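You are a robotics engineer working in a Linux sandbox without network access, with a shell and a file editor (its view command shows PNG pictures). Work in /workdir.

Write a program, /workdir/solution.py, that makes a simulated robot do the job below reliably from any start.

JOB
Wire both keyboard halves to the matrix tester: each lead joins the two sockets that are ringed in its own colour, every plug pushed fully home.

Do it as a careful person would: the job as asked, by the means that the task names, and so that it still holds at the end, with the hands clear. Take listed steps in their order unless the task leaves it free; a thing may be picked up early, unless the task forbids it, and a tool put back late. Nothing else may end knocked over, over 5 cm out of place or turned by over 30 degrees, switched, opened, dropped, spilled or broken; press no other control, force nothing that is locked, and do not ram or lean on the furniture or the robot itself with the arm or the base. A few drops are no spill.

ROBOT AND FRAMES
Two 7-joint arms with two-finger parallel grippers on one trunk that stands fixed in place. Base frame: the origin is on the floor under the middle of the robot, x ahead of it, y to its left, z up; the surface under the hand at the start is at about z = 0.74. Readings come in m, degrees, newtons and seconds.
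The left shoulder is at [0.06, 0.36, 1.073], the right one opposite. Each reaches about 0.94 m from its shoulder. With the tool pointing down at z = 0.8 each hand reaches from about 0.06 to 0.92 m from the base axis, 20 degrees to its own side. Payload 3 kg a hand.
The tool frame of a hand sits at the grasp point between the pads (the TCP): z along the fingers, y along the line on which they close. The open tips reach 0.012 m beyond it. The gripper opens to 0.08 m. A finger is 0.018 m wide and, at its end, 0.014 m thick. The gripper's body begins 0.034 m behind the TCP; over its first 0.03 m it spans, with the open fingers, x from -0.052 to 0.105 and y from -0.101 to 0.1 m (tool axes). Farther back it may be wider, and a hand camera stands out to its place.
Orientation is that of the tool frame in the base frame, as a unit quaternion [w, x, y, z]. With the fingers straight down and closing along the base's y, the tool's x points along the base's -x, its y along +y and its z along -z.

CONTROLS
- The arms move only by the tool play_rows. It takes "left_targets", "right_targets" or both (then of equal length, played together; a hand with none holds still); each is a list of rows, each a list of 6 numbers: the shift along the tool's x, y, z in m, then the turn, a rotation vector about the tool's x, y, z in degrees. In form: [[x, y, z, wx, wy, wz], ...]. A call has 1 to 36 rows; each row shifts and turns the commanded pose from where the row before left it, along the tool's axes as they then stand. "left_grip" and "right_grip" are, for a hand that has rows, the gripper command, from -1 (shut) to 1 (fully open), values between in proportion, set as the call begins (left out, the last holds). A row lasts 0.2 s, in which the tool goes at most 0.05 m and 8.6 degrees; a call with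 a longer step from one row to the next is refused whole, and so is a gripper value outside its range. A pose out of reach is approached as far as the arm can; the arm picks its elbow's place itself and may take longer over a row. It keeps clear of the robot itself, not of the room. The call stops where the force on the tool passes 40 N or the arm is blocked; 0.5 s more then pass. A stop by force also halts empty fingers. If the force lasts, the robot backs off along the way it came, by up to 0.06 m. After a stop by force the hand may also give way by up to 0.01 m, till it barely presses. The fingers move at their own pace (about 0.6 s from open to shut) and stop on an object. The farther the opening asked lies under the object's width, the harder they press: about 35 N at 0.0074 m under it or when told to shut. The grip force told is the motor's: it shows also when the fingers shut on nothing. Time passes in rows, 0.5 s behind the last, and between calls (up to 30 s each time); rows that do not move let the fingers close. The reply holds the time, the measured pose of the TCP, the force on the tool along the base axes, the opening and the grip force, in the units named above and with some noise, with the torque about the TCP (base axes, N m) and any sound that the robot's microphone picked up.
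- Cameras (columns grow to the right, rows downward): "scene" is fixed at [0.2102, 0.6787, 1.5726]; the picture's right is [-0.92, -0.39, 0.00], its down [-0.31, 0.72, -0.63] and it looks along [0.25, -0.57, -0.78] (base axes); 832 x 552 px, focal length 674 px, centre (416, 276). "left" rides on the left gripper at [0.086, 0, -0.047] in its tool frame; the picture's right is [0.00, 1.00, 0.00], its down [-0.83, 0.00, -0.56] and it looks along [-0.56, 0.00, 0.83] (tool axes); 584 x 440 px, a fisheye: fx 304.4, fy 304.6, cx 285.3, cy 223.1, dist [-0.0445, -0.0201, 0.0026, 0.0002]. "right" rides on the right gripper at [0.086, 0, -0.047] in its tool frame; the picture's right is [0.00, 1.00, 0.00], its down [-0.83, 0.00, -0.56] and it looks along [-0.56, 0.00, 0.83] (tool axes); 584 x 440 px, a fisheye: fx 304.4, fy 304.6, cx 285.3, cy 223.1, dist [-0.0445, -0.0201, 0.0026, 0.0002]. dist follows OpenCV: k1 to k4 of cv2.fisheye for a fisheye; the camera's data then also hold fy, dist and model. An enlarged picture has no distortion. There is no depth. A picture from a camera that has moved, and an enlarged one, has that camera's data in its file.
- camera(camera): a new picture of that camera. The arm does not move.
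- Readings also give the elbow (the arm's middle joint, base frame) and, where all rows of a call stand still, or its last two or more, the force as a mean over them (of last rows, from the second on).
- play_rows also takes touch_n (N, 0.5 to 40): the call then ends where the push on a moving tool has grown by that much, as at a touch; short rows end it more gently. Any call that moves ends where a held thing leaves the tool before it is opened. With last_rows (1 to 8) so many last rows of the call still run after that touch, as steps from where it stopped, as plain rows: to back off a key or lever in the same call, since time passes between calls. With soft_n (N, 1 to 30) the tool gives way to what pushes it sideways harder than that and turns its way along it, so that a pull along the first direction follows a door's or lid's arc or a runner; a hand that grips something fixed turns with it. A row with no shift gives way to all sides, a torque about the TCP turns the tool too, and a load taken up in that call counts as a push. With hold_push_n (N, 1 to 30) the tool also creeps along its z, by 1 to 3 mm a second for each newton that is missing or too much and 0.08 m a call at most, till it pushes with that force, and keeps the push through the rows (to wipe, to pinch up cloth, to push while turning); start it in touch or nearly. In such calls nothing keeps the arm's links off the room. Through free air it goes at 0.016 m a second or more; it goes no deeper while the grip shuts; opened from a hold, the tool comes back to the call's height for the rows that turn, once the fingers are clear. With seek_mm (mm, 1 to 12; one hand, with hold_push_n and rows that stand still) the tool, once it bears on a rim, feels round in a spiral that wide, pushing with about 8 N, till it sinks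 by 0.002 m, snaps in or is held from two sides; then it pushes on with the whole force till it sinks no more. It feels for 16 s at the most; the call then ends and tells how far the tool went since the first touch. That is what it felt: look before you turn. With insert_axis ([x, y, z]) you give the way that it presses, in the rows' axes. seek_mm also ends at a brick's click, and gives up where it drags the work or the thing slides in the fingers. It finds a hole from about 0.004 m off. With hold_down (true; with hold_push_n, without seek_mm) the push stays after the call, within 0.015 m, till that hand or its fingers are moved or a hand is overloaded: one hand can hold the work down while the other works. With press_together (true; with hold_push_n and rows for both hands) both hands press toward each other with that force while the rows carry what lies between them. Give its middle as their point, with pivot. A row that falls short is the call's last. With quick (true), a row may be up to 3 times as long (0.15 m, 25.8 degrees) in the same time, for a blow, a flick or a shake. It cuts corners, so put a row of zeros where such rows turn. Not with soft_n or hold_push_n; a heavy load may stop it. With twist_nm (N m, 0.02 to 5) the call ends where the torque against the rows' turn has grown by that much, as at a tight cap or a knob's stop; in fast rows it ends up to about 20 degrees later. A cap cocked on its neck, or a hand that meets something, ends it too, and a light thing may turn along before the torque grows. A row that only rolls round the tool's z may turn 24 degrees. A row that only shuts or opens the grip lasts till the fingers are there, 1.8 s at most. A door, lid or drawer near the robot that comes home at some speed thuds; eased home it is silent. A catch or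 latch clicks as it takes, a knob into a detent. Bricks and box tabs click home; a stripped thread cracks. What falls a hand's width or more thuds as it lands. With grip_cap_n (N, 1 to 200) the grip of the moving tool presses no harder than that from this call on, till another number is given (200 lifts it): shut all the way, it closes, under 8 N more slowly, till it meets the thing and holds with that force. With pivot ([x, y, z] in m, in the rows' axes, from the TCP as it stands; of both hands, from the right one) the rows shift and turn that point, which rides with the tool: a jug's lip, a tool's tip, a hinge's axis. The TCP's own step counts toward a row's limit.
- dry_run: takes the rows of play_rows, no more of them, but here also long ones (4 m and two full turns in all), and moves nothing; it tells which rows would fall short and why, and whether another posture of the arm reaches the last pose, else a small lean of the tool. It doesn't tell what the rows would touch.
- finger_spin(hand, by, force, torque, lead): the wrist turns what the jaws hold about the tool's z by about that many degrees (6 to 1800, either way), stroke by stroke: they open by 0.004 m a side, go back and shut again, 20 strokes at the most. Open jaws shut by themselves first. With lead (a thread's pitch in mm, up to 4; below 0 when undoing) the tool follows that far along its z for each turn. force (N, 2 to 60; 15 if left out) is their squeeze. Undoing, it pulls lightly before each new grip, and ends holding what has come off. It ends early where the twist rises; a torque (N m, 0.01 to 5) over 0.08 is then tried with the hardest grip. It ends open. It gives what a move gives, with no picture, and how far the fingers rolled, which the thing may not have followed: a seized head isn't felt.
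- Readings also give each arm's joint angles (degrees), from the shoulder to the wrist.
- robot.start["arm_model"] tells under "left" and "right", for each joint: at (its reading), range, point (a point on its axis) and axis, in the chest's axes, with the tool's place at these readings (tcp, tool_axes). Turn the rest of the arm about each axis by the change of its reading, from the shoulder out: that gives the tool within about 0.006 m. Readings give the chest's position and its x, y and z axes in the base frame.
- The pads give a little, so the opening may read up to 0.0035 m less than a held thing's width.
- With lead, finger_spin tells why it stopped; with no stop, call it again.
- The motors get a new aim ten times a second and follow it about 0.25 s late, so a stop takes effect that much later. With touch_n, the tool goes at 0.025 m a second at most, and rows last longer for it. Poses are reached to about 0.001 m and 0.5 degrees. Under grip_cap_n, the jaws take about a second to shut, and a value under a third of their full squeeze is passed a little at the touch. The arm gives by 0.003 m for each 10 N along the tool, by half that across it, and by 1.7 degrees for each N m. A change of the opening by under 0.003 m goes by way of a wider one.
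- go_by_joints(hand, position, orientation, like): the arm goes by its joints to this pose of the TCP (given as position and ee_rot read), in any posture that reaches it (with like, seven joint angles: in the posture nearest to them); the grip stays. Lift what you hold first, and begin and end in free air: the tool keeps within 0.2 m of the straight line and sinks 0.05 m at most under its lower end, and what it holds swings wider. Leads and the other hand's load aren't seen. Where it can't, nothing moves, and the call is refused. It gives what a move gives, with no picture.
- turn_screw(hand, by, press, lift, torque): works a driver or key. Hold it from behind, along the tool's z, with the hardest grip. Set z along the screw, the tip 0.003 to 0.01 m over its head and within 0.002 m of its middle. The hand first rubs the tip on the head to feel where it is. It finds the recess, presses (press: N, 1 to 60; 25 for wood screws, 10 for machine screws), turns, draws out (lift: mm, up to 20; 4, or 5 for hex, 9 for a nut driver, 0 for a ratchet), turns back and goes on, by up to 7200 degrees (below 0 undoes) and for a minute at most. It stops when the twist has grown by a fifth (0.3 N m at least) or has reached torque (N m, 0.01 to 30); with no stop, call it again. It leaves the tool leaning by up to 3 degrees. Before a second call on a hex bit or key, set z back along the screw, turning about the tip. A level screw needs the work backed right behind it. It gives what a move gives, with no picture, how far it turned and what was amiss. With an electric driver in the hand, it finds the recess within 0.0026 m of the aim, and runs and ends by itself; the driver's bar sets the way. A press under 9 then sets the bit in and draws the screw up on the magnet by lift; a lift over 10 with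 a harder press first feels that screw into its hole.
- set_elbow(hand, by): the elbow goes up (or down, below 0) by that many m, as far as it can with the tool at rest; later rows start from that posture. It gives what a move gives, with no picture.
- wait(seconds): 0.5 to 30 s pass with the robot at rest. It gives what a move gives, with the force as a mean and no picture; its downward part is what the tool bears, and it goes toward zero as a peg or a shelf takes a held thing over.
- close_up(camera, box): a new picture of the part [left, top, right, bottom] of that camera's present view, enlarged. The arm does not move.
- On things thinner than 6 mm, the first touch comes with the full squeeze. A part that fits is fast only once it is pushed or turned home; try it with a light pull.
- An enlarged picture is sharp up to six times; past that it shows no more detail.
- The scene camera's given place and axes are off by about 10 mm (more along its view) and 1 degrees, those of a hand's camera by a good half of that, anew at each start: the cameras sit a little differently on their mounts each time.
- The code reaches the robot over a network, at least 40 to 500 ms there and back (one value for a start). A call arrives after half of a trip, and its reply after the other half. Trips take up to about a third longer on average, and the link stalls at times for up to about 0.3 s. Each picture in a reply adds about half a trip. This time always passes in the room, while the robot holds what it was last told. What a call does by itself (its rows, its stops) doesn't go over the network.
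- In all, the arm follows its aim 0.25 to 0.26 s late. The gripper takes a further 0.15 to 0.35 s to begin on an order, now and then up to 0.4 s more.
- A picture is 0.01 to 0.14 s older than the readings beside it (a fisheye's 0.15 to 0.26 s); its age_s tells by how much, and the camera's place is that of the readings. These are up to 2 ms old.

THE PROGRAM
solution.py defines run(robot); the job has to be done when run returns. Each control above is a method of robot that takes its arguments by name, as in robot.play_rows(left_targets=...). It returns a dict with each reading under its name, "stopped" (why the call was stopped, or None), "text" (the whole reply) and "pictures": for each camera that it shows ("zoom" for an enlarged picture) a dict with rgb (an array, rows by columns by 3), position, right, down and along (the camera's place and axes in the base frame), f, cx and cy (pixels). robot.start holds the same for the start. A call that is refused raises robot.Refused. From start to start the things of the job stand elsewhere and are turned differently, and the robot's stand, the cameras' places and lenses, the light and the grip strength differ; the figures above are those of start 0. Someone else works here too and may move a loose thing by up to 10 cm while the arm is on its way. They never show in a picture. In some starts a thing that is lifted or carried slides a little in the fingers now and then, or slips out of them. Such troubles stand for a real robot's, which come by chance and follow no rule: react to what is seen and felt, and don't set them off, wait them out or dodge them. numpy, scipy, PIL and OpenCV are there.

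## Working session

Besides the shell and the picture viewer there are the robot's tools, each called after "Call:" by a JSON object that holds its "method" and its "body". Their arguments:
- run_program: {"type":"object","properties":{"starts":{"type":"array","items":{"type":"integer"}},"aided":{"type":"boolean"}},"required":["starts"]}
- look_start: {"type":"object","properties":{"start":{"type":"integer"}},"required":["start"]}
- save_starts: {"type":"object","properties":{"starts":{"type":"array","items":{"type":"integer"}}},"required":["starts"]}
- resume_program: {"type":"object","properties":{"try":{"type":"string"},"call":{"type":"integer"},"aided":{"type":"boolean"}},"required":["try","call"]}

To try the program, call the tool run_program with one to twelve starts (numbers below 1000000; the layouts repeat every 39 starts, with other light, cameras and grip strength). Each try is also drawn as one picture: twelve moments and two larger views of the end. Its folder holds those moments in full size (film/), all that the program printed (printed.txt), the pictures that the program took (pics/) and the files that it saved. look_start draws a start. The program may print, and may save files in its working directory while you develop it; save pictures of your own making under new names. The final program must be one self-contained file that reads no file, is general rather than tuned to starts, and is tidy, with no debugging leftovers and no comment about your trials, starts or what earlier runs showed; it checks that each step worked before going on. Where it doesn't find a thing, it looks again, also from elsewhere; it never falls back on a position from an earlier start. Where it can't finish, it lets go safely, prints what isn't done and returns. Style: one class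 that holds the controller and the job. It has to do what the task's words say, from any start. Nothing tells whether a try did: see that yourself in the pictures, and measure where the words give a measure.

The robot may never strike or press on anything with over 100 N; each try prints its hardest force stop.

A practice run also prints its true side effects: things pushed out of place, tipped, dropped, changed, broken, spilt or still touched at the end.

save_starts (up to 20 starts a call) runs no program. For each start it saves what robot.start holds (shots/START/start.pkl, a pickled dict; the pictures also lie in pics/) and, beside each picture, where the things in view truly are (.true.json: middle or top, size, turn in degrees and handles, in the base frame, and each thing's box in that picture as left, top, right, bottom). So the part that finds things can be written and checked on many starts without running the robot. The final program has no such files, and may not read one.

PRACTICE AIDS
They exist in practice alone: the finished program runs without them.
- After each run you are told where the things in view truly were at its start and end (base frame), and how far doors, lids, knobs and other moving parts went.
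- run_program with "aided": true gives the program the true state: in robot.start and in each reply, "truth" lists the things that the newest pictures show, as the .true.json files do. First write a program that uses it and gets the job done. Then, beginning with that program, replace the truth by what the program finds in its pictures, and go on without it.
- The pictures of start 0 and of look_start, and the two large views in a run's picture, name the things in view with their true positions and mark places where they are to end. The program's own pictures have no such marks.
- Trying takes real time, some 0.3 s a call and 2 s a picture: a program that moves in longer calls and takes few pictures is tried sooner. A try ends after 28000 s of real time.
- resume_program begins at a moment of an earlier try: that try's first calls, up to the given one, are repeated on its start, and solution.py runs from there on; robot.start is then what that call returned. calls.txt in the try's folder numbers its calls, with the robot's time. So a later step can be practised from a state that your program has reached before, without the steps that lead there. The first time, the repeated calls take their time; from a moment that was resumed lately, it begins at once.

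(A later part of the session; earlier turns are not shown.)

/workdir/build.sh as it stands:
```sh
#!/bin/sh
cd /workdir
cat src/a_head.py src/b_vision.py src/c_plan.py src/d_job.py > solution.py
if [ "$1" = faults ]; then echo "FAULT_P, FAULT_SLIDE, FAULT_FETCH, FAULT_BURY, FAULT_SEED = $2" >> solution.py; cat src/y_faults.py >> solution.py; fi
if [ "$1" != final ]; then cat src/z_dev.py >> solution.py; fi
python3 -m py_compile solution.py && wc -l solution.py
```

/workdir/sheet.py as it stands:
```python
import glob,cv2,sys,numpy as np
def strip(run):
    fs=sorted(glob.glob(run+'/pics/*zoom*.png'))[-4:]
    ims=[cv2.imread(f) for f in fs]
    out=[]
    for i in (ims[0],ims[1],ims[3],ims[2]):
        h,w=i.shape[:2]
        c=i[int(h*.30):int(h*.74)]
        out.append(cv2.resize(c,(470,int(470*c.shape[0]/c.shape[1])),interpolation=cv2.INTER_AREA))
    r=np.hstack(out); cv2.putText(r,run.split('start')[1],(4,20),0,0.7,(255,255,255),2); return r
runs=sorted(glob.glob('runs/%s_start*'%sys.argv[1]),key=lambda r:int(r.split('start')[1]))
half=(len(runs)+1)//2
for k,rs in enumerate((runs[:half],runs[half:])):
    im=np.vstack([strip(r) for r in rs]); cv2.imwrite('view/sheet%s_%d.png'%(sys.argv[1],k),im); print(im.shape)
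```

Call:
{"method": "run_program", "body": {"starts": [29,37], "aided": true}}

```text
start 29: the program ran to its end; ended at 821 s after 577 calls; force stops 0; side effects: none; picture: runs/025_start29/film.png
truly, at the start (base frame, m): red lead middle [0.563, 0.132, 0.743]; red plug middle [0.551, -0.043, 0.746], turned -4.0 degrees; red plug middle [0.575, 0.307, 0.746], turned -4.0 degrees; orange lead middle [0.372, 0.197, 0.743]; orange plug middle [0.363, 0.022, 0.746], turned -3.0 degrees; orange plug middle [0.381, 0.372, 0.746], turned -3.0 degrees; yellow lead middle [0.466, 0.113, 0.743]; yellow plug middle [0.481, -0.061, 0.746], turned 4.0 degrees; yellow plug middle [0.451, 0.288, 0.746], turned 4.0 degrees; green lead middle [0.329, 0.061, 0.743]; green plug middle [0.336, -0.114, 0.746], turned 2.0 degrees; green plug middle [0.321, 0.235, 0.746], turned 2.0 degrees; blue lead middle [0.454, -0.248, 0.743]; blue plug middle [0.44, -0.073, 0.746], turned 4.0 degrees; blue plug middle [0.468, -0.422, 0.746], turned 4.0 degrees; purple lead middle [0.487, -0.329, 0.743]
truly, at the end (base frame, m): red lead middle [0.526, 0.112, 0.756]; red plug middle [0.612, 0.03, 0.778], turned -90.0 degrees; red plug middle [0.612, 0.18, 0.778], turned -92.0 degrees; orange lead middle [0.538, 0.101, 0.766]; orange plug middle [0.612, -0.006, 0.778], turned -95.0 degrees; orange plug middle [0.612, 0.216, 0.778], turned 82.0 degrees; yellow lead middle [0.525, 0.037, 0.757]; yellow plug middle [0.612, -0.042, 0.778], turned 107.0 degrees; yellow plug middle [0.612, 0.108, 0.778], turned -88.0 degrees; green lead middle [0.537, 0.033, 0.767]; green plug middle [0.612, 0.144, 0.778], turned 41.0 degrees; green plug middle [0.612, -0.078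, 0.778], turned 98.0 degrees; blue lead middle [0.54, -0.236, 0.759]; blue plug middle [0.612, -0.344, 0.778], turned 119.0 degrees; blue plug middle [0.612, -0.122, 0.778], turned 48.0 degrees; purple lead middle [0.525, -0.23, 0.759]
All eight leads are wired.

start 37: the program ran to its end; ended at 1069 s after 604 calls; force stops 0; side effects: none; picture: runs/025_start37/film.png
truly, at the start (base frame, m): red lead middle [0.665, 0.279, 0.744]; red plug middle [0.618, 0.111, 0.746], turned -3.0 degrees; red plug middle [0.724, 0.444, 0.746], turned -15.0 degrees; orange lead middle [0.484, 0.196, 0.743]; orange plug middle [0.489, 0.021, 0.746], turned 1.0 degrees; orange plug middle [0.48, 0.371, 0.746], turned 1.0 degrees; yellow lead middle [0.683, 0.295, 0.743]; yellow plug middle [0.708, 0.124, 0.746], turned 0.0 degrees; yellow plug middle [0.659, 0.465, 0.746], turned -3.0 degrees; green lead middle [0.595, 0.291, 0.743]; green plug middle [0.566, 0.118, 0.746], turned -13.0 degrees; green plug middle [0.624, 0.463, 0.746], turned -10.0 degrees; blue lead middle [0.7, -0.146, 0.743]; blue plug middle [0.698, 0.029, 0.746], turned 0.0 degrees; blue plug middle [0.702, -0.321, 0.746], turned 0.0 degrees; purple lead middle [0.523, -0.206, 0.743]
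truly, at the end (base frame, m): red lead middle [0.675, 0.261, 0.757]; red plug middle [0.762, 0.33, 0.778], turned 104.0 degrees; red plug middle [0.762, 0.18, 0.778], turned 90.0 degrees; orange lead middle [0.688, 0.253, 0.766]; orange plug middle [0.762, 0.144, 0.778], turned -143.0 degrees; orange plug middle [0.762, 0.366, 0.778], turned 31.0 degrees; yellow lead middle [0.676, 0.187, 0.756]; yellow plug middle [0.762, 0.258, 0.778], turned 160.0 degrees; yellow plug middle [0.762, 0.108, 0.778], turned -8.0 degrees; green lead middle [0.688, 0.179, 0.765]; green plug middle [0.762, 0.072, 0.778], turned -48.0 degrees; green plug middle [0.762, 0.294, 0.778], turned -90.0 degrees; blue lead middle [0.691, -0.085, 0.757]; blue plug middle [0.762, 0.028, 0.778], turned -90.0 degrees; blue plug middle [0.762, -0.194, 0.778], turned 92.0 degrees; purple lead middle [0.675, -0.079, 0.759]
All eight leads are wired.
```

```bash
cd /workdir; ./build.sh final; cmp solution.py runs/024_start29/solution.py && echo same; python3 summ.py 025 | cut -c1-300; python3 - <<'E'
import cv2,numpy as np,json
rows=[]
for run,fs in (('024_start29',('182_right','194_right','200_right')),('024_start37',('326_left','334_left','338_left'))):
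    rows.append(np.hstack([cv2.imread('runs/%s/pics/%s.png'%(run,f)) for f in fs]))
    for f in fs:
        j=json.load(open('runs/%s/pics/%s.json'%(run,f))); print(run,f,np.round(j['position'],3),np.round(j['along'],2))
cv2.imwrite('view/setbacks.png',np.vstack(rows))
E
```

```text
1230 solution.py
same
025_start29 (0.62,-0.10) t=821 n=577 ey-0.399#539 tk 18 tries 2111111111111111 held>=0.75 gap -0.8..0.8/16
025_start37 (0.77,0.05) t=1068 n=604 ey-0.367#509 tk 12 tries ok held>=0.79 gap -0.6..0.6/32 press_again#557
024_start29 182_right [ 0.509 -0.15   0.888] [-0.34  0.45 -0.83]
024_start29 194_right [ 0.454 -0.299  1.06 ] [ 0.25 -0.   -0.97]
024_start29 200_right [ 0.506 -0.15   0.887] [-0.34  0.45 -0.83]
024_start37 326_left [0.606 0.197 0.882] [-0.13 -0.54 -0.83]
024_start37 334_left [0.604 0.249 1.06 ] [ 0.25  0.   -0.97]
024_start37 338_left [0.606 0.198 0.888] [-0.15 -0.54 -0.83]
```

View /workdir/view/setbacks.png

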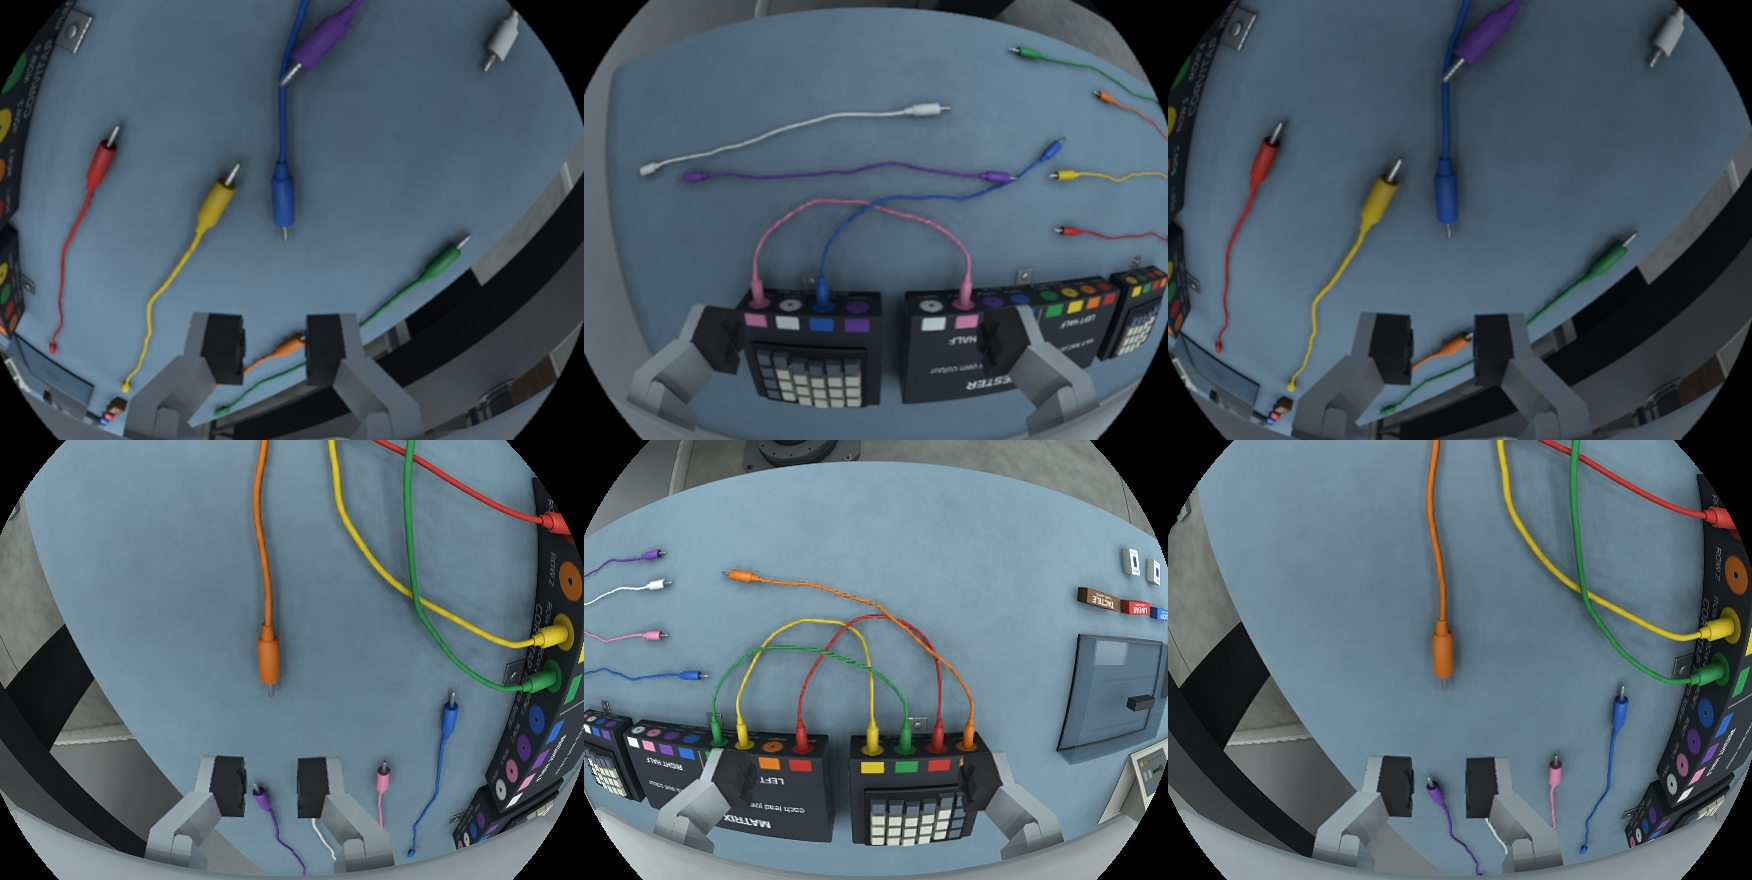

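Call:
{"method": "run_program", "body": {"starts": [39001,78002,117004,156005,195007,234008,273010,312011,351013,390022,429024,468026]}}

```text
start 39001: the program ran to its end; ended at 821 s after 574 calls; force stops 0; side effects: none; picture: runs/026_start39001/film.png
truly, at the start (base frame, m): red lead middle [0.627, 0.162, 0.743]; red plug middle [0.636, -0.012, 0.746], turned 3.0 degrees; red plug middle [0.618, 0.337, 0.746], turned 3.0 degrees; orange lead middle [0.506, 0.242, 0.743]; orange plug middle [0.524, 0.068, 0.746], turned 5.0 degrees; orange plug middle [0.482, 0.416, 0.746], turned 9.0 degrees; yellow lead middle [0.704, 0.17, 0.743]; yellow plug middle [0.721, -0.004, 0.746], turned 5.0 degrees; yellow plug middle [0.687, 0.345, 0.746], turned 5.0 degrees; green lead middle [0.546, 0.139, 0.743]; green plug middle [0.538, -0.036, 0.746], turned -3.0 degrees; green plug middle [0.553, 0.314, 0.746], turned -3.0 degrees; blue lead middle [0.728, -0.389, 0.743]; blue plug middle [0.709, -0.215, 0.746], turned 6.0 degrees; blue plug middle [0.747, -0.563, 0.746], turned 6.0 degrees; purple lead middle [0.504, -0.214, 0.743]
truly, at the end (base frame, m): red lead middle [0.681, 0.148, 0.761]; red plug middle [0.762, 0.23, 0.778], turned 111.0 degrees; red plug middle [0.762, 0.08, 0.778], turned -81.0 degrees; orange lead middle [0.687, 0.155, 0.763]; orange plug middle [0.762, 0.044, 0.778], turned -161.0 degrees; orange plug middle [0.762, 0.266, 0.778], turned -25.0 degrees; yellow lead middle [0.676, 0.088, 0.757]; yellow plug middle [0.762, 0.158, 0.778], turned -104.0 degrees; yellow plug middle [0.762, 0.008, 0.778], turned -80.0 degrees; green lead middle [0.688, 0.079, 0.765]; green plug middle [0.762, 0.194, 0.778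], turned 90.0 degrees; green plug middle [0.762, -0.028, 0.778], turned -50.0 degrees; blue lead middle [0.69, -0.186, 0.757]; blue plug middle [0.762, -0.072, 0.778], turned -90.0 degrees; blue plug middle [0.762, -0.294, 0.778], turned -150.0 degrees; purple lead middle [0.675, -0.179, 0.759]
All eight leads are wired.

start 78002: the program ran to its end; ended at 968 s after 577 calls; force stops 0; side effects: none; picture: runs/026_start78002/film.png
truly, at the start (base frame, m): red lead middle [0.561, 0.163, 0.743]; red plug middle [0.613, -0.004, 0.746], turned 18.0 degrees; red plug middle [0.509, 0.33, 0.746], turned 17.0 degrees; orange lead middle [0.425, 0.252, 0.743]; orange plug middle [0.436, 0.077, 0.746], turned 3.0 degrees; orange plug middle [0.414, 0.427, 0.746], turned 3.0 degrees; yellow lead middle [0.594, 0.271, 0.743]; yellow plug middle [0.551, 0.101, 0.746], turned -101.0 degrees; yellow plug middle [0.636, 0.44, 0.746], turned -14.0 degrees; green lead middle [0.447, 0.321, 0.743]; green plug middle [0.471, 0.148, 0.746], turned 8.0 degrees; green plug middle [0.423, 0.495, 0.746], turned 8.0 degrees; blue lead middle [0.584, -0.165, 0.743]; blue plug middle [0.533, 0.002, 0.746], turned 17.0 degrees; blue plug middle [0.635, -0.333, 0.746], turned 16.0 degrees; purple lead middle [0.458, -0.104, 0.743]
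truly, at the end (base frame, m): red lead middle [0.575, 0.261, 0.759]; red plug middle [0.662, 0.33, 0.778], turned -162.0 degrees; red plug middle [0.662, 0.18, 0.778], turned 72.0 degrees; orange lead middle [0.588, 0.252, 0.765]; orange plug middle [0.662, 0.144, 0.778], turned 92.0 degrees; orange plug middle [0.662, 0.366, 0.778], turned -68.0 degrees; yellow lead middle [0.576, 0.187, 0.756]; yellow plug middle [0.662, 0.108, 0.778], turned -120.0 degrees; yellow plug middle [0.662, 0.258, 0.778], turned -90.0 degrees; green lead middle [0.588, 0.179, 0.764]; green plug middle [0.662, 0.294, 0.778], turned 90.0 degrees; green plug middle [0.662, 0.072, 0.778], turned -81.0 degrees; blue lead middle [0.591, -0.084, 0.756]; blue plug middle [0.662, 0.028, 0.778], turned -77.0 degrees; blue plug middle [0.662, -0.194, 0.778], turned -176.0 degrees; purple lead middle [0.576, -0.076, 0.758]
All eight leads are wired.

start 117004: the program ran to its end; ended at 918 s after 597 calls; force stops 0; side effects: none; picture: runs/026_start117004/film.png
truly, at the start (base frame, m): red lead middle [0.47, 0.212, 0.743]; red plug middle [0.475, 0.037, 0.746], turned 5.0 degrees; red plug middle [0.465, 0.387, 0.746], turned 1.0 degrees; orange lead middle [0.35, 0.233, 0.743]; orange plug middle [0.344, 0.058, 0.746], turned -2.0 degrees; orange plug middle [0.356, 0.408, 0.746], turned -2.0 degrees; yellow lead middle [0.507, 0.201, 0.743]; yellow plug middle [0.512, 0.026, 0.746], turned 1.0 degrees; yellow plug middle [0.502, 0.376, 0.746], turned 1.0 degrees; green lead middle [0.403, 0.209, 0.743]; green plug middle [0.391, 0.035, 0.746], turned -1.0 degrees; green plug middle [0.415, 0.384, 0.746], turned -4.0 degrees; blue lead middle [0.513,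 -0.181, 0.743]; blue plug middle [0.555, -0.011, 0.746], turned -14.0 degrees; blue plug middle [0.469, -0.351, 0.746], turned -14.0 degrees; purple lead middle [0.358, -0.19, 0.743]
truly, at the end (base frame, m): red lead middle [0.526, 0.162, 0.757]; red plug middle [0.612, 0.08, 0.778], turned -90.0 degrees; red plug middle [0.612, 0.23, 0.778], turned -87.0 degrees; orange lead middle [0.538, 0.154, 0.765]; orange plug middle [0.612, 0.266, 0.778], turned 90.0 degrees; orange plug middle [0.612, 0.044, 0.778], turned -68.0 degrees; yellow lead middle [0.526, 0.088, 0.758]; yellow plug middle [0.612, 0.008, 0.778], turned -141.0 degrees; yellow plug middle [0.612, 0.158, 0.778], turned -44.0 degrees; green lead middle [0.537, 0.082, 0.766]; green plug middle [0.612, 0.194, 0.778], turned 111.0 degrees; green plug middle [0.612, -0.028, 0.778], turned -156.0 degrees; blue lead middle [0.541, -0.183, 0.756]; blue plug middle [0.612, -0.294, 0.778], turned -93.0 degrees; blue plug middle [0.612, -0.072, 0.778], turned -6.0 degrees; purple lead middle [0.525, -0.176, 0.759]
All eight leads are wired.

start 156005: the program ran to its end; ended at 847 s after 565 calls; force stops 0; side effects: none; picture: runs/026_start156005/film.png
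truly, at the start (base frame, m): red lead middle [0.522, 0.278, 0.743]; red plug middle [0.465, 0.114, 0.746], turned -11.0 degrees; red plug middle [0.581, 0.441, 0.746], turned -10.0 degrees; orange lead middle [0.346, 0.221, 0.743]; orange plug middle [0.33, 0.046, 0.746], turned -6.0 degrees; orange plug middle [0.362, 0.395, 0.746], turned -6.0 degrees; yellow lead middle [0.538, 0.244, 0.744]; yellow plug middle [0.558, 0.072, 0.746], turned 2.0 degrees; yellow plug middle [0.507, 0.416, 0.746], turned 2.0 degrees; green lead middle [0.415, 0.243, 0.743]; green plug middle [0.404, 0.069, 0.746], turned -4.0 degrees; green plug middle [0.426, 0.418, 0.746], turned -4.0 degrees; blue lead middle [0.524, -0.194, 0.744]; blue plug middle [0.482, -0.024, 0.746], turned 7.0 degrees; blue plug middle [0.562, -0.364, 0.746], turned 3.0 degrees; purple lead middle [0.488, -0.302, 0.743]
truly, at the end (base frame, m): red lead middle [0.526, 0.261, 0.757]; red plug middle [0.612, 0.18, 0.778], turned -90.0 degrees; red plug middle [0.612, 0.33, 0.778], turned -83.0 degrees; orange lead middle [0.538, 0.253, 0.765]; orange plug middle [0.612, 0.366, 0.778], turned -156.0 degrees; orange plug middle [0.612, 0.144, 0.778], turned -3.0 degrees; yellow lead middle [0.526, 0.187, 0.756]; yellow plug middle [0.612, 0.258, 0.778], turned 91.0 degrees; yellow plug middle [0.612, 0.108, 0.778], turned 10.0 degrees; green lead middle [0.538, 0.181, 0.764]; green plug middle [0.612, 0.072, 0.778], turned 92.0 degrees; green plug middle [0.612, 0.294, 0.778], turned -6.0 degrees; blue lead middle [0.54, -0.087, 0.757]; blue plug middle [0.612, -0.194, 0.778], turned 68.0 degrees; blue plug middle [0.612, 0.028, 0.778], turned 91.0 degrees; purple lead middle [0.526, -0.079, 0.757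]
All eight leads are wired.

start 195007: the program ran to its end; ended at 858 s after 563 calls; force stops 0; side effects: none; picture: runs/026_start195007/film.png
truly, at the start (base frame, m): red lead middle [0.577, 0.232, 0.743]; red plug middle [0.582, 0.057, 0.746], turned 1.0 degrees; red plug middle [0.573, 0.407, 0.746], turned 1.0 degrees; orange lead middle [0.471, 0.27, 0.743]; orange plug middle [0.494, 0.102, 0.746], turned 22.0 degrees; orange plug middle [0.469, 0.442, 0.746], turned 7.0 degrees; yellow lead middle [0.676, 0.249, 0.743]; yellow plug middle [0.635, 0.078, 0.746], turned -13.0 degrees; yellow plug middle [0.716, 0.419, 0.746], turned -14.0 degrees; green lead middle [0.498, 0.195, 0.743]; green plug middle [0.516, 0.022, 0.746], turned 4.0 degrees; green plug middle [0.445, 0.358, 0.746], turned -61.0 degrees; blue lead middle [0.558, -0.168, 0.743]; blue plug middle [0.551, 0.006, 0.746], turned 2.0 degrees; blue plug middle [0.565, -0.343, 0.746], turned 2.0 degrees; purple lead middle [0.5, -0.314, 0.743]
truly, at the end (base frame, m): red lead middle [0.625, 0.209, 0.759]; red plug middle [0.712, 0.28, 0.778], turned 127.0 degrees; red plug middle [0.712, 0.13, 0.778], turned -120.0 degrees; orange lead middle [0.638, 0.201, 0.765]; orange plug middle [0.712, 0.316, 0.778], turned 90.0 degrees; orange plug middle [0.712, 0.094, 0.778], turned 51.0 degrees; yellow lead middle [0.626, 0.139, 0.757]; yellow plug middle [0.712, 0.058, 0.778], turned -90.0 degrees; yellow plug middle [0.712, 0.208, 0.778], turned -87.0 degrees; green lead middle [0.637, 0.128, 0.768]; green plug middle [0.712, 0.022, 0.778], turned -86.0 degrees; green plug middle [0.712, 0.244, 0.778], turned -91.0 degrees; blue lead middle [0.642, -0.134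, 0.756]; blue plug middle [0.712, -0.022, 0.778], turned 68.0 degrees; blue plug middle [0.712, -0.244, 0.778], turned -131.0 degrees; purple lead middle [0.625, -0.126, 0.759]
All eight leads are wired.

start 234008: the program ran to its end; ended at 971 s after 575 calls; force stops 0; side effects: none; picture: runs/026_start234008/film.png
truly, at the start (base frame, m): red lead middle [0.627, 0.154, 0.743]; red plug middle [0.615, -0.021, 0.746], turned -4.0 degrees; red plug middle [0.639, 0.328, 0.746], turned -4.0 degrees; orange lead middle [0.503, 0.198, 0.743]; orange plug middle [0.519, 0.024, 0.746], turned 3.0 degrees; orange plug middle [0.487, 0.372, 0.746], turned 5.0 degrees; yellow lead middle [0.69, 0.219, 0.743]; yellow plug middle [0.644, 0.05, 0.746], turned -16.0 degrees; yellow plug middle [0.735, 0.388, 0.746], turned -16.0 degrees; green lead middle [0.573, 0.175, 0.743]; green plug middle [0.557, 0.001, 0.746], turned -5.0 degrees; green plug middle [0.588, 0.35, 0.746], turned -5.0 degrees; blue lead middle [0.735, -0.246, 0.743]; blue plug middle [0.728, -0.071, 0.746], turned 2.0 degrees; blue plug middle [0.741, -0.421, 0.746], turned 2.0 degrees; purple lead middle [0.508, -0.246, 0.743]
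truly, at the end (base frame, m): red lead middle [0.676, 0.161, 0.757]; red plug middle [0.762, 0.23, 0.778], turned 114.0 degrees; red plug middle [0.762, 0.08, 0.778], turned 90.0 degrees; orange lead middle [0.688, 0.154, 0.764]; orange plug middle [0.762, 0.266, 0.778], turned 111.0 degrees; orange plug middle [0.762, 0.044, 0.778], turned 78.0 degrees; yellow lead middle [0.729, 0.114, 0.756]; yellow plug middle [0.762, 0.158, 0.778], turned -153.0 degrees; yellow plug middle [0.762, 0.008, 0.778], turned -31.0 degrees; green lead middle [0.687, 0.08, 0.766]; green plug middle [0.762, -0.028, 0.778], turned -119.0 degrees; green plug middle [0.762, 0.194, 0.778], turned -90.0 degrees; blue lead middle [0.691, -0.184, 0.757]; blue plug middle [0.762, -0.072, 0.778], turned 86.0 degrees; blue plug middle [0.762, -0.294, 0.778], turned -100.0 degrees; purple lead middle [0.675, -0.176, 0.759]
All eight leads are wired.

start 273010: the program ran to its end; ended at 958 s after 616 calls; force stops 0; side effects: none; picture: runs/026_start273010/film.png
truly, at the start (base frame, m): red lead middle [0.384, 0.167, 0.744]; red plug middle [0.406, -0.004, 0.746], turned 24.0 degrees; red plug middle [0.4, 0.34, 0.746], turned -9.0 degrees; orange lead middle [0.383, 0.23, 0.742]; orange plug middle [0.448, 0.069, 0.746], turned 16.0 degrees; orange plug middle [0.32, 0.394, 0.746], turned 22.0 degrees; yellow lead middle [0.504, 0.219, 0.743]; yellow plug middle [0.524, 0.045, 0.746], turned 6.0 degrees; yellow plug middle [0.484, 0.393, 0.746], turned 6.0 degrees; green lead middle [0.347, 0.146, 0.743]; green plug middle [0.356, -0.029, 0.746], turned 3.0 degrees; green plug middle [0.338, 0.32, 0.746], turned 5.0 degrees; blue lead middle [0.438, -0.35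, 0.743]; blue plug middle [0.415, -0.176, 0.746], turned 7.0 degrees; blue plug middle [0.461, -0.523, 0.746], turned 7.0 degrees; purple lead middle [0.298, -0.329, 0.743]
truly, at the end (base frame, m): red lead middle [0.475, 0.159, 0.76]; red plug middle [0.562, 0.08, 0.778], turned -145.0 degrees; red plug middle [0.562, 0.23, 0.778], turned -90.0 degrees; orange lead middle [0.491, 0.151, 0.759]; orange plug middle [0.562, 0.044, 0.778], turned -108.0 degrees; orange plug middle [0.562, 0.266, 0.778], turned -90.0 degrees; yellow lead middle [0.476, 0.088, 0.756]; yellow plug middle [0.562, 0.158, 0.778], turned -94.0 degrees; yellow plug middle [0.562, 0.008, 0.778], turned 65.0 degrees; green lead middle [0.488, 0.079, 0.763]; green plug middle [0.562, -0.028, 0.778], turned -89.0 degrees; green plug middle [0.562, 0.194, 0.778], turned -90.0 degrees; blue lead middle [0.489, -0.185, 0.762]; blue plug middle [0.562, -0.294, 0.778], turned -86.0 degrees; blue plug middle [0.562, -0.072, 0.778], turned 118.0 degrees; purple lead middle [0.475, -0.178, 0.759]
All eight leads are wired.

start 312011: the program ran to its end; ended at 996 s after 571 calls; force stops 0; side effects: none; picture: runs/026_start312011/film.png
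truly, at the start (base frame, m): red lead middle [0.712, 0.095, 0.743]; red plug middle [0.732, -0.079, 0.746], turned 7.0 degrees; red plug middle [0.692, 0.269, 0.746], turned 5.0 degrees; orange lead middle [0.495, 0.177, 0.743]; orange plug middle [0.492, 0.002, 0.746], turned -2.0 degrees; orange plug middle [0.499, 0.352, 0.746], turned -2.0 degrees; yellow lead middle [0.728, 0.181, 0.743]; yellow plug middle [0.763, 0.01, 0.746], turned 6.0 degrees; yellow plug middle [0.696, 0.352, 0.746], turned 5.0 degrees; green lead middle [0.629, 0.148, 0.743]; green plug middle [0.61, -0.026, 0.746], turned -6.0 degrees; green plug middle [0.648, 0.322, 0.746], turned -6.0 degrees; blue lead middle [0.662, -0.348, 0.745]; blue plug middle [0.603, -0.185, 0.746], turned 23.0 degrees; blue plug middle [0.693, -0.521, 0.746], turned -173.0 degrees; purple lead middle [0.522, -0.263, 0.743]
truly, at the end (base frame, m): red lead middle [0.678, 0.15, 0.76]; red plug middle [0.762, 0.23, 0.778], turned 91.0 degrees; red plug middle [0.762, 0.08, 0.778], turned 88.0 degrees; orange lead middle [0.686, 0.158, 0.766]; orange plug middle [0.762, 0.044, 0.778], turned 155.0 degrees; orange plug middle [0.762, 0.266, 0.778], turned -29.0 degrees; yellow lead middle [0.675, 0.089, 0.758]; yellow plug middle [0.762, 0.008, 0.778], turned -91.0 degrees; yellow plug middle [0.762, 0.158, 0.778], turned -38.0 degrees; green lead middle [0.687, 0.078, 0.765]; green plug middle [0.762, -0.028, 0.778], turned -92.0 degrees; green plug middle [0.762, 0.194, 0.778], turned -90.0 degrees; blue lead middle [0.69, -0.184, 0.757]; blue plug middle [0.762, -0.072, 0.778], turned -89.0 degrees; blue plug middle [0.762, -0.294, 0.778], turned -91.0 degrees; purple lead middle [0.675, -0.176,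 0.759]
All eight leads are wired.

start 351013: the program ran to its end; ended at 862 s after 585 calls; force stops 0; side effects: none; picture: runs/026_start351013/film.png
truly, at the start (base frame, m): red lead middle [0.605, 0.148, 0.743]; red plug middle [0.613, -0.027, 0.746], turned 2.0 degrees; red plug middle [0.598, 0.322, 0.746], turned 2.0 degrees; orange lead middle [0.475, 0.142, 0.743]; orange plug middle [0.471, -0.032, 0.746], turned -2.0 degrees; orange plug middle [0.479, 0.317, 0.746], turned -2.0 degrees; yellow lead middle [0.719, 0.165, 0.743]; yellow plug middle [0.694, -0.008, 0.746], turned -9.0 degrees; yellow plug middle [0.744, 0.338, 0.746], turned -9.0 degrees; green lead middle [0.651, 0.141, 0.743]; green plug middle [0.661, -0.034, 0.746], turned 3.0 degrees; green plug middle [0.64, 0.315, 0.746], turned 3.0 degrees; blue lead middle [0.718, -0.28, 0.743]; blue plug middle [0.7, -0.106, 0.746], turned 5.0 degrees; blue plug middle [0.735, -0.455, 0.746], turned 5.0 degrees; purple lead middle [0.516, -0.306, 0.743]
truly, at the end (base frame, m): red lead middle [0.676, 0.161, 0.758]; red plug middle [0.762, 0.08, 0.778], turned -90.0 degrees; red plug middle [0.762, 0.23, 0.778], turned -81.0 degrees; orange lead middle [0.688, 0.153, 0.766]; orange plug middle [0.762, 0.044, 0.778], turned -159.0 degrees; orange plug middle [0.762, 0.266, 0.778], turned -99.0 degrees; yellow lead middle [0.676, 0.088, 0.756]; yellow plug middle [0.762, 0.158, 0.778], turned -168.0 degrees; yellow plug middle [0.762, 0.008, 0.778], turned 20.0 degrees; green lead middle [0.689, 0.079, 0.763]; green plug middle [0.762, 0.194, 0.778], turned 90.0 degrees; green plug middle [0.762, -0.028, 0.778], turned -59.0 degrees; blue lead middle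 [0.691, -0.187, 0.757]; blue plug middle [0.762, -0.072, 0.778], turned -90.0 degrees; blue plug middle [0.762, -0.294, 0.778], turned -58.0 degrees; purple lead middle [0.675, -0.179, 0.759]
All eight leads are wired.

start 390022: the program ran to its end; ended at 982 s after 557 calls; force stops 0; side effects: none; picture: runs/026_start390022/film.png
truly, at the start (base frame, m): red lead middle [0.585, 0.174, 0.743]; red plug middle [0.634, 0.008, 0.746], turned 7.0 degrees; red plug middle [0.528, 0.337, 0.746], turned 15.0 degrees; orange lead middle [0.471, 0.306, 0.743]; orange plug middle [0.418, 0.146, 0.746], turned -3.0 degrees; orange plug middle [0.53, 0.464, 0.746], turned -12.0 degrees; yellow lead middle [0.607, 0.241, 0.744]; yellow plug middle [0.557, 0.074, 0.746], turned -105.0 degrees; yellow plug middle [0.643, 0.412, 0.746], turned -14.0 degrees; green lead middle [0.454, 0.316, 0.744]; green plug middle [0.481, 0.144, 0.746], turned 7.0 degrees; green plug middle [0.439, 0.49, 0.746], turned 5.0 degrees; blue lead middle [0.508, -0.141, 0.743]; blue plug middle [0.505, 0.034, 0.746], turned 0.0 degrees; blue plug middle [0.51, -0.316, 0.746], turned 0.0 degrees; purple lead middle [0.535, -0.264, 0.743]
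truly, at the end (base frame, m): red lead middle [0.576, 0.262, 0.757]; red plug middle [0.662, 0.18, 0.778], turned -90.0 degrees; red plug middle [0.662, 0.33, 0.778], turned -76.0 degrees; orange lead middle [0.588, 0.252, 0.766]; orange plug middle [0.662, 0.144, 0.778], turned 99.0 degrees; orange plug middle [0.662, 0.366, 0.778], turned 4.0 degrees; yellow lead middle [0.576, 0.189, 0.757]; yellow plug middle [0.662, 0.258, 0.778], turned 101.0 degrees; yellow plug middle [0.662, 0.108, 0.778], turned 88.0 degrees; green lead middle [0.588, 0.179, 0.766]; green plug middle [0.662, 0.072, 0.778], turned 90.0 degrees; green plug middle [0.662, 0.294, 0.778], turned 81.0 degrees; blue lead middle [0.587, -0.083, 0.761]; blue plug middle [0.662, 0.028, 0.778], turned -58.0 degrees; blue plug middle [0.662, -0.194, 0.778], turned -107.0 degrees; purple lead middle [0.583, -0.087, 0.76]
All eight leads are wired.

start 429024: the program ran to its end; ended at 873 s after 576 calls; force stops 0; side effects: none; picture: runs/026_start429024/film.png
truly, at the start (base frame, m): red lead middle [0.518, 0.191, 0.743]; red plug middle [0.534, 0.017, 0.746], turned 2.0 degrees; red plug middle [0.502, 0.365, 0.746], turned 5.0 degrees; orange lead middle [0.42, 0.224, 0.743]; orange plug middle [0.357, 0.063, 0.746], turned -35.0 degrees; orange plug middle [0.439, 0.396, 0.746], turned -3.0 degrees; yellow lead middle [0.583, 0.214, 0.743]; yellow plug middle [0.607, 0.041, 0.746], turned 10.0 degrees; yellow plug middle [0.559, 0.387, 0.746], turned 7.0 degrees; green lead middle [0.436, 0.148, 0.743]; green plug middle [0.423, -0.026, 0.746], turned -7.0 degrees; green plug middle [0.447, 0.323, 0.746], turned -4.0 degrees; blue lead middle [0.628, -0.33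, 0.743]; blue plug middle [0.603, -0.157, 0.746], turned 8.0 degrees; blue plug middle [0.653, -0.503, 0.746], turned 8.0 degrees; purple lead middle [0.449, -0.199, 0.743]
truly, at the end (base frame, m): red lead middle [0.575, 0.159, 0.759]; red plug middle [0.662, 0.23, 0.778], turned 127.0 degrees; red plug middle [0.662, 0.08, 0.778], turned -70.0 degrees; orange lead middle [0.588, 0.153, 0.766]; orange plug middle [0.662, 0.266, 0.778], turned -97.0 degrees; orange plug middle [0.662, 0.044, 0.778], turned 77.0 degrees; yellow lead middle [0.576, 0.087, 0.756]; yellow plug middle [0.662, 0.158, 0.778], turned -103.0 degrees; yellow plug middle [0.662, 0.008, 0.778], turned 73.0 degrees; green lead middle [0.589, 0.08, 0.763]; green plug middle [0.662, -0.028, 0.778], turned 96.0 degrees; green plug middle [0.662, 0.194, 0.778], turned 114.0 degrees; blue lead middle [0.591, -0.186, 0.757]; blue plug middle [0.662, -0.072, 0.778], turned -90.0 degrees; blue plug middle [0.662, -0.294, 0.778], turned -100.0 degrees; purple lead middle [0.574, -0.179, 0.759]
Setback: something is in the fingers' way
All eight leads are wired.

start 468026: the program ran to its end; ended at 940 s after 578 calls; force stops 0; side effects: none; picture: runs/026_start468026/film.png
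truly, at the start (base frame, m): red lead middle [0.52, 0.246, 0.742]; red plug middle [0.517, 0.071, 0.746], turned -2.0 degrees; red plug middle [0.525, 0.421, 0.746], turned 2.0 degrees; orange lead middle [0.399, 0.269, 0.743]; orange plug middle [0.41, 0.094, 0.746], turned 3.0 degrees; orange plug middle [0.389, 0.444, 0.746], turned 3.0 degrees; yellow lead middle [0.633, 0.289, 0.743]; yellow plug middle [0.611, 0.115, 0.746], turned -11.0 degrees; yellow plug middle [0.654, 0.463, 0.746], turned -8.0 degrees; green lead middle [0.548, 0.248, 0.743]; green plug middle [0.56, 0.077, 0.746], turned -2.0 degrees; green plug middle [0.476, 0.399, 0.746], turned -48.0 degrees; blue lead middle [0.604, -0.137, 0.744]; blue plug middle [0.608, 0.038, 0.746], turned -2.0 degrees; blue plug middle [0.602, -0.311, 0.746], turned -9.0 degrees; purple lead middle [0.503, -0.222, 0.743]
truly, at the end (base frame, m): red lead middle [0.575, 0.261, 0.758]; red plug middle [0.662, 0.33, 0.778], turned 109.0 degrees; red plug middle [0.662, 0.18, 0.778], turned 90.0 degrees; orange lead middle [0.587, 0.253, 0.766]; orange plug middle [0.662, 0.366, 0.778], turned 90.0 degrees; orange plug middle [0.662, 0.144, 0.778], turned 81.0 degrees; yellow lead middle [0.576, 0.189, 0.757]; yellow plug middle [0.662, 0.108, 0.778], turned 148.0 degrees; yellow plug middle [0.662, 0.258, 0.778], turned -14.0 degrees; green lead middle [0.588, 0.18, 0.764]; green plug middle [0.662, 0.072, 0.778], turned 179.0 degrees; green plug middle [0.662, 0.294, 0.778], turned -95.0 degrees; blue lead middle [0.589, -0.086, 0.759]; blue plug middle [0.662, -0.194, 0.778], turned 87.0 degrees; blue plug middle [0.662, 0.028, 0.778], turned 90.0 degrees; purple lead middle [0.574, -0.079, 0.76]
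All eight leads are wired.
```

```bash
cd /workdir; python3 sheet.py 026; ls runs/026_start234008/film | tail -4; python3 - <<'E'
import glob,cv2,numpy as np
fs=sorted(glob.glob('runs/026_start234008/pics/*_left.png'))[-2:]
z=sorted(glob.glob('runs/026_start234008/pics/*zoom*.png'))[-1]
print(fs,z)
ims=[cv2.imread(f) for f in fs+[z]]
cv2.imwrite('view/yellow234008.png',np.hstack([cv2.resize(i,(int(i.shape[1]*480/i.shape[0]),480)) for i in ims]))
E
```

```text
(1236, 1880, 3)
(1236, 1880, 3)
08_585s.png
09_723s.png
10_849s.png
11_971s.png
['runs/026_start234008/pics/385_left.png', 'runs/026_start234008/pics/389_left.png'] runs/026_start234008/pics/629_zoom.png
```

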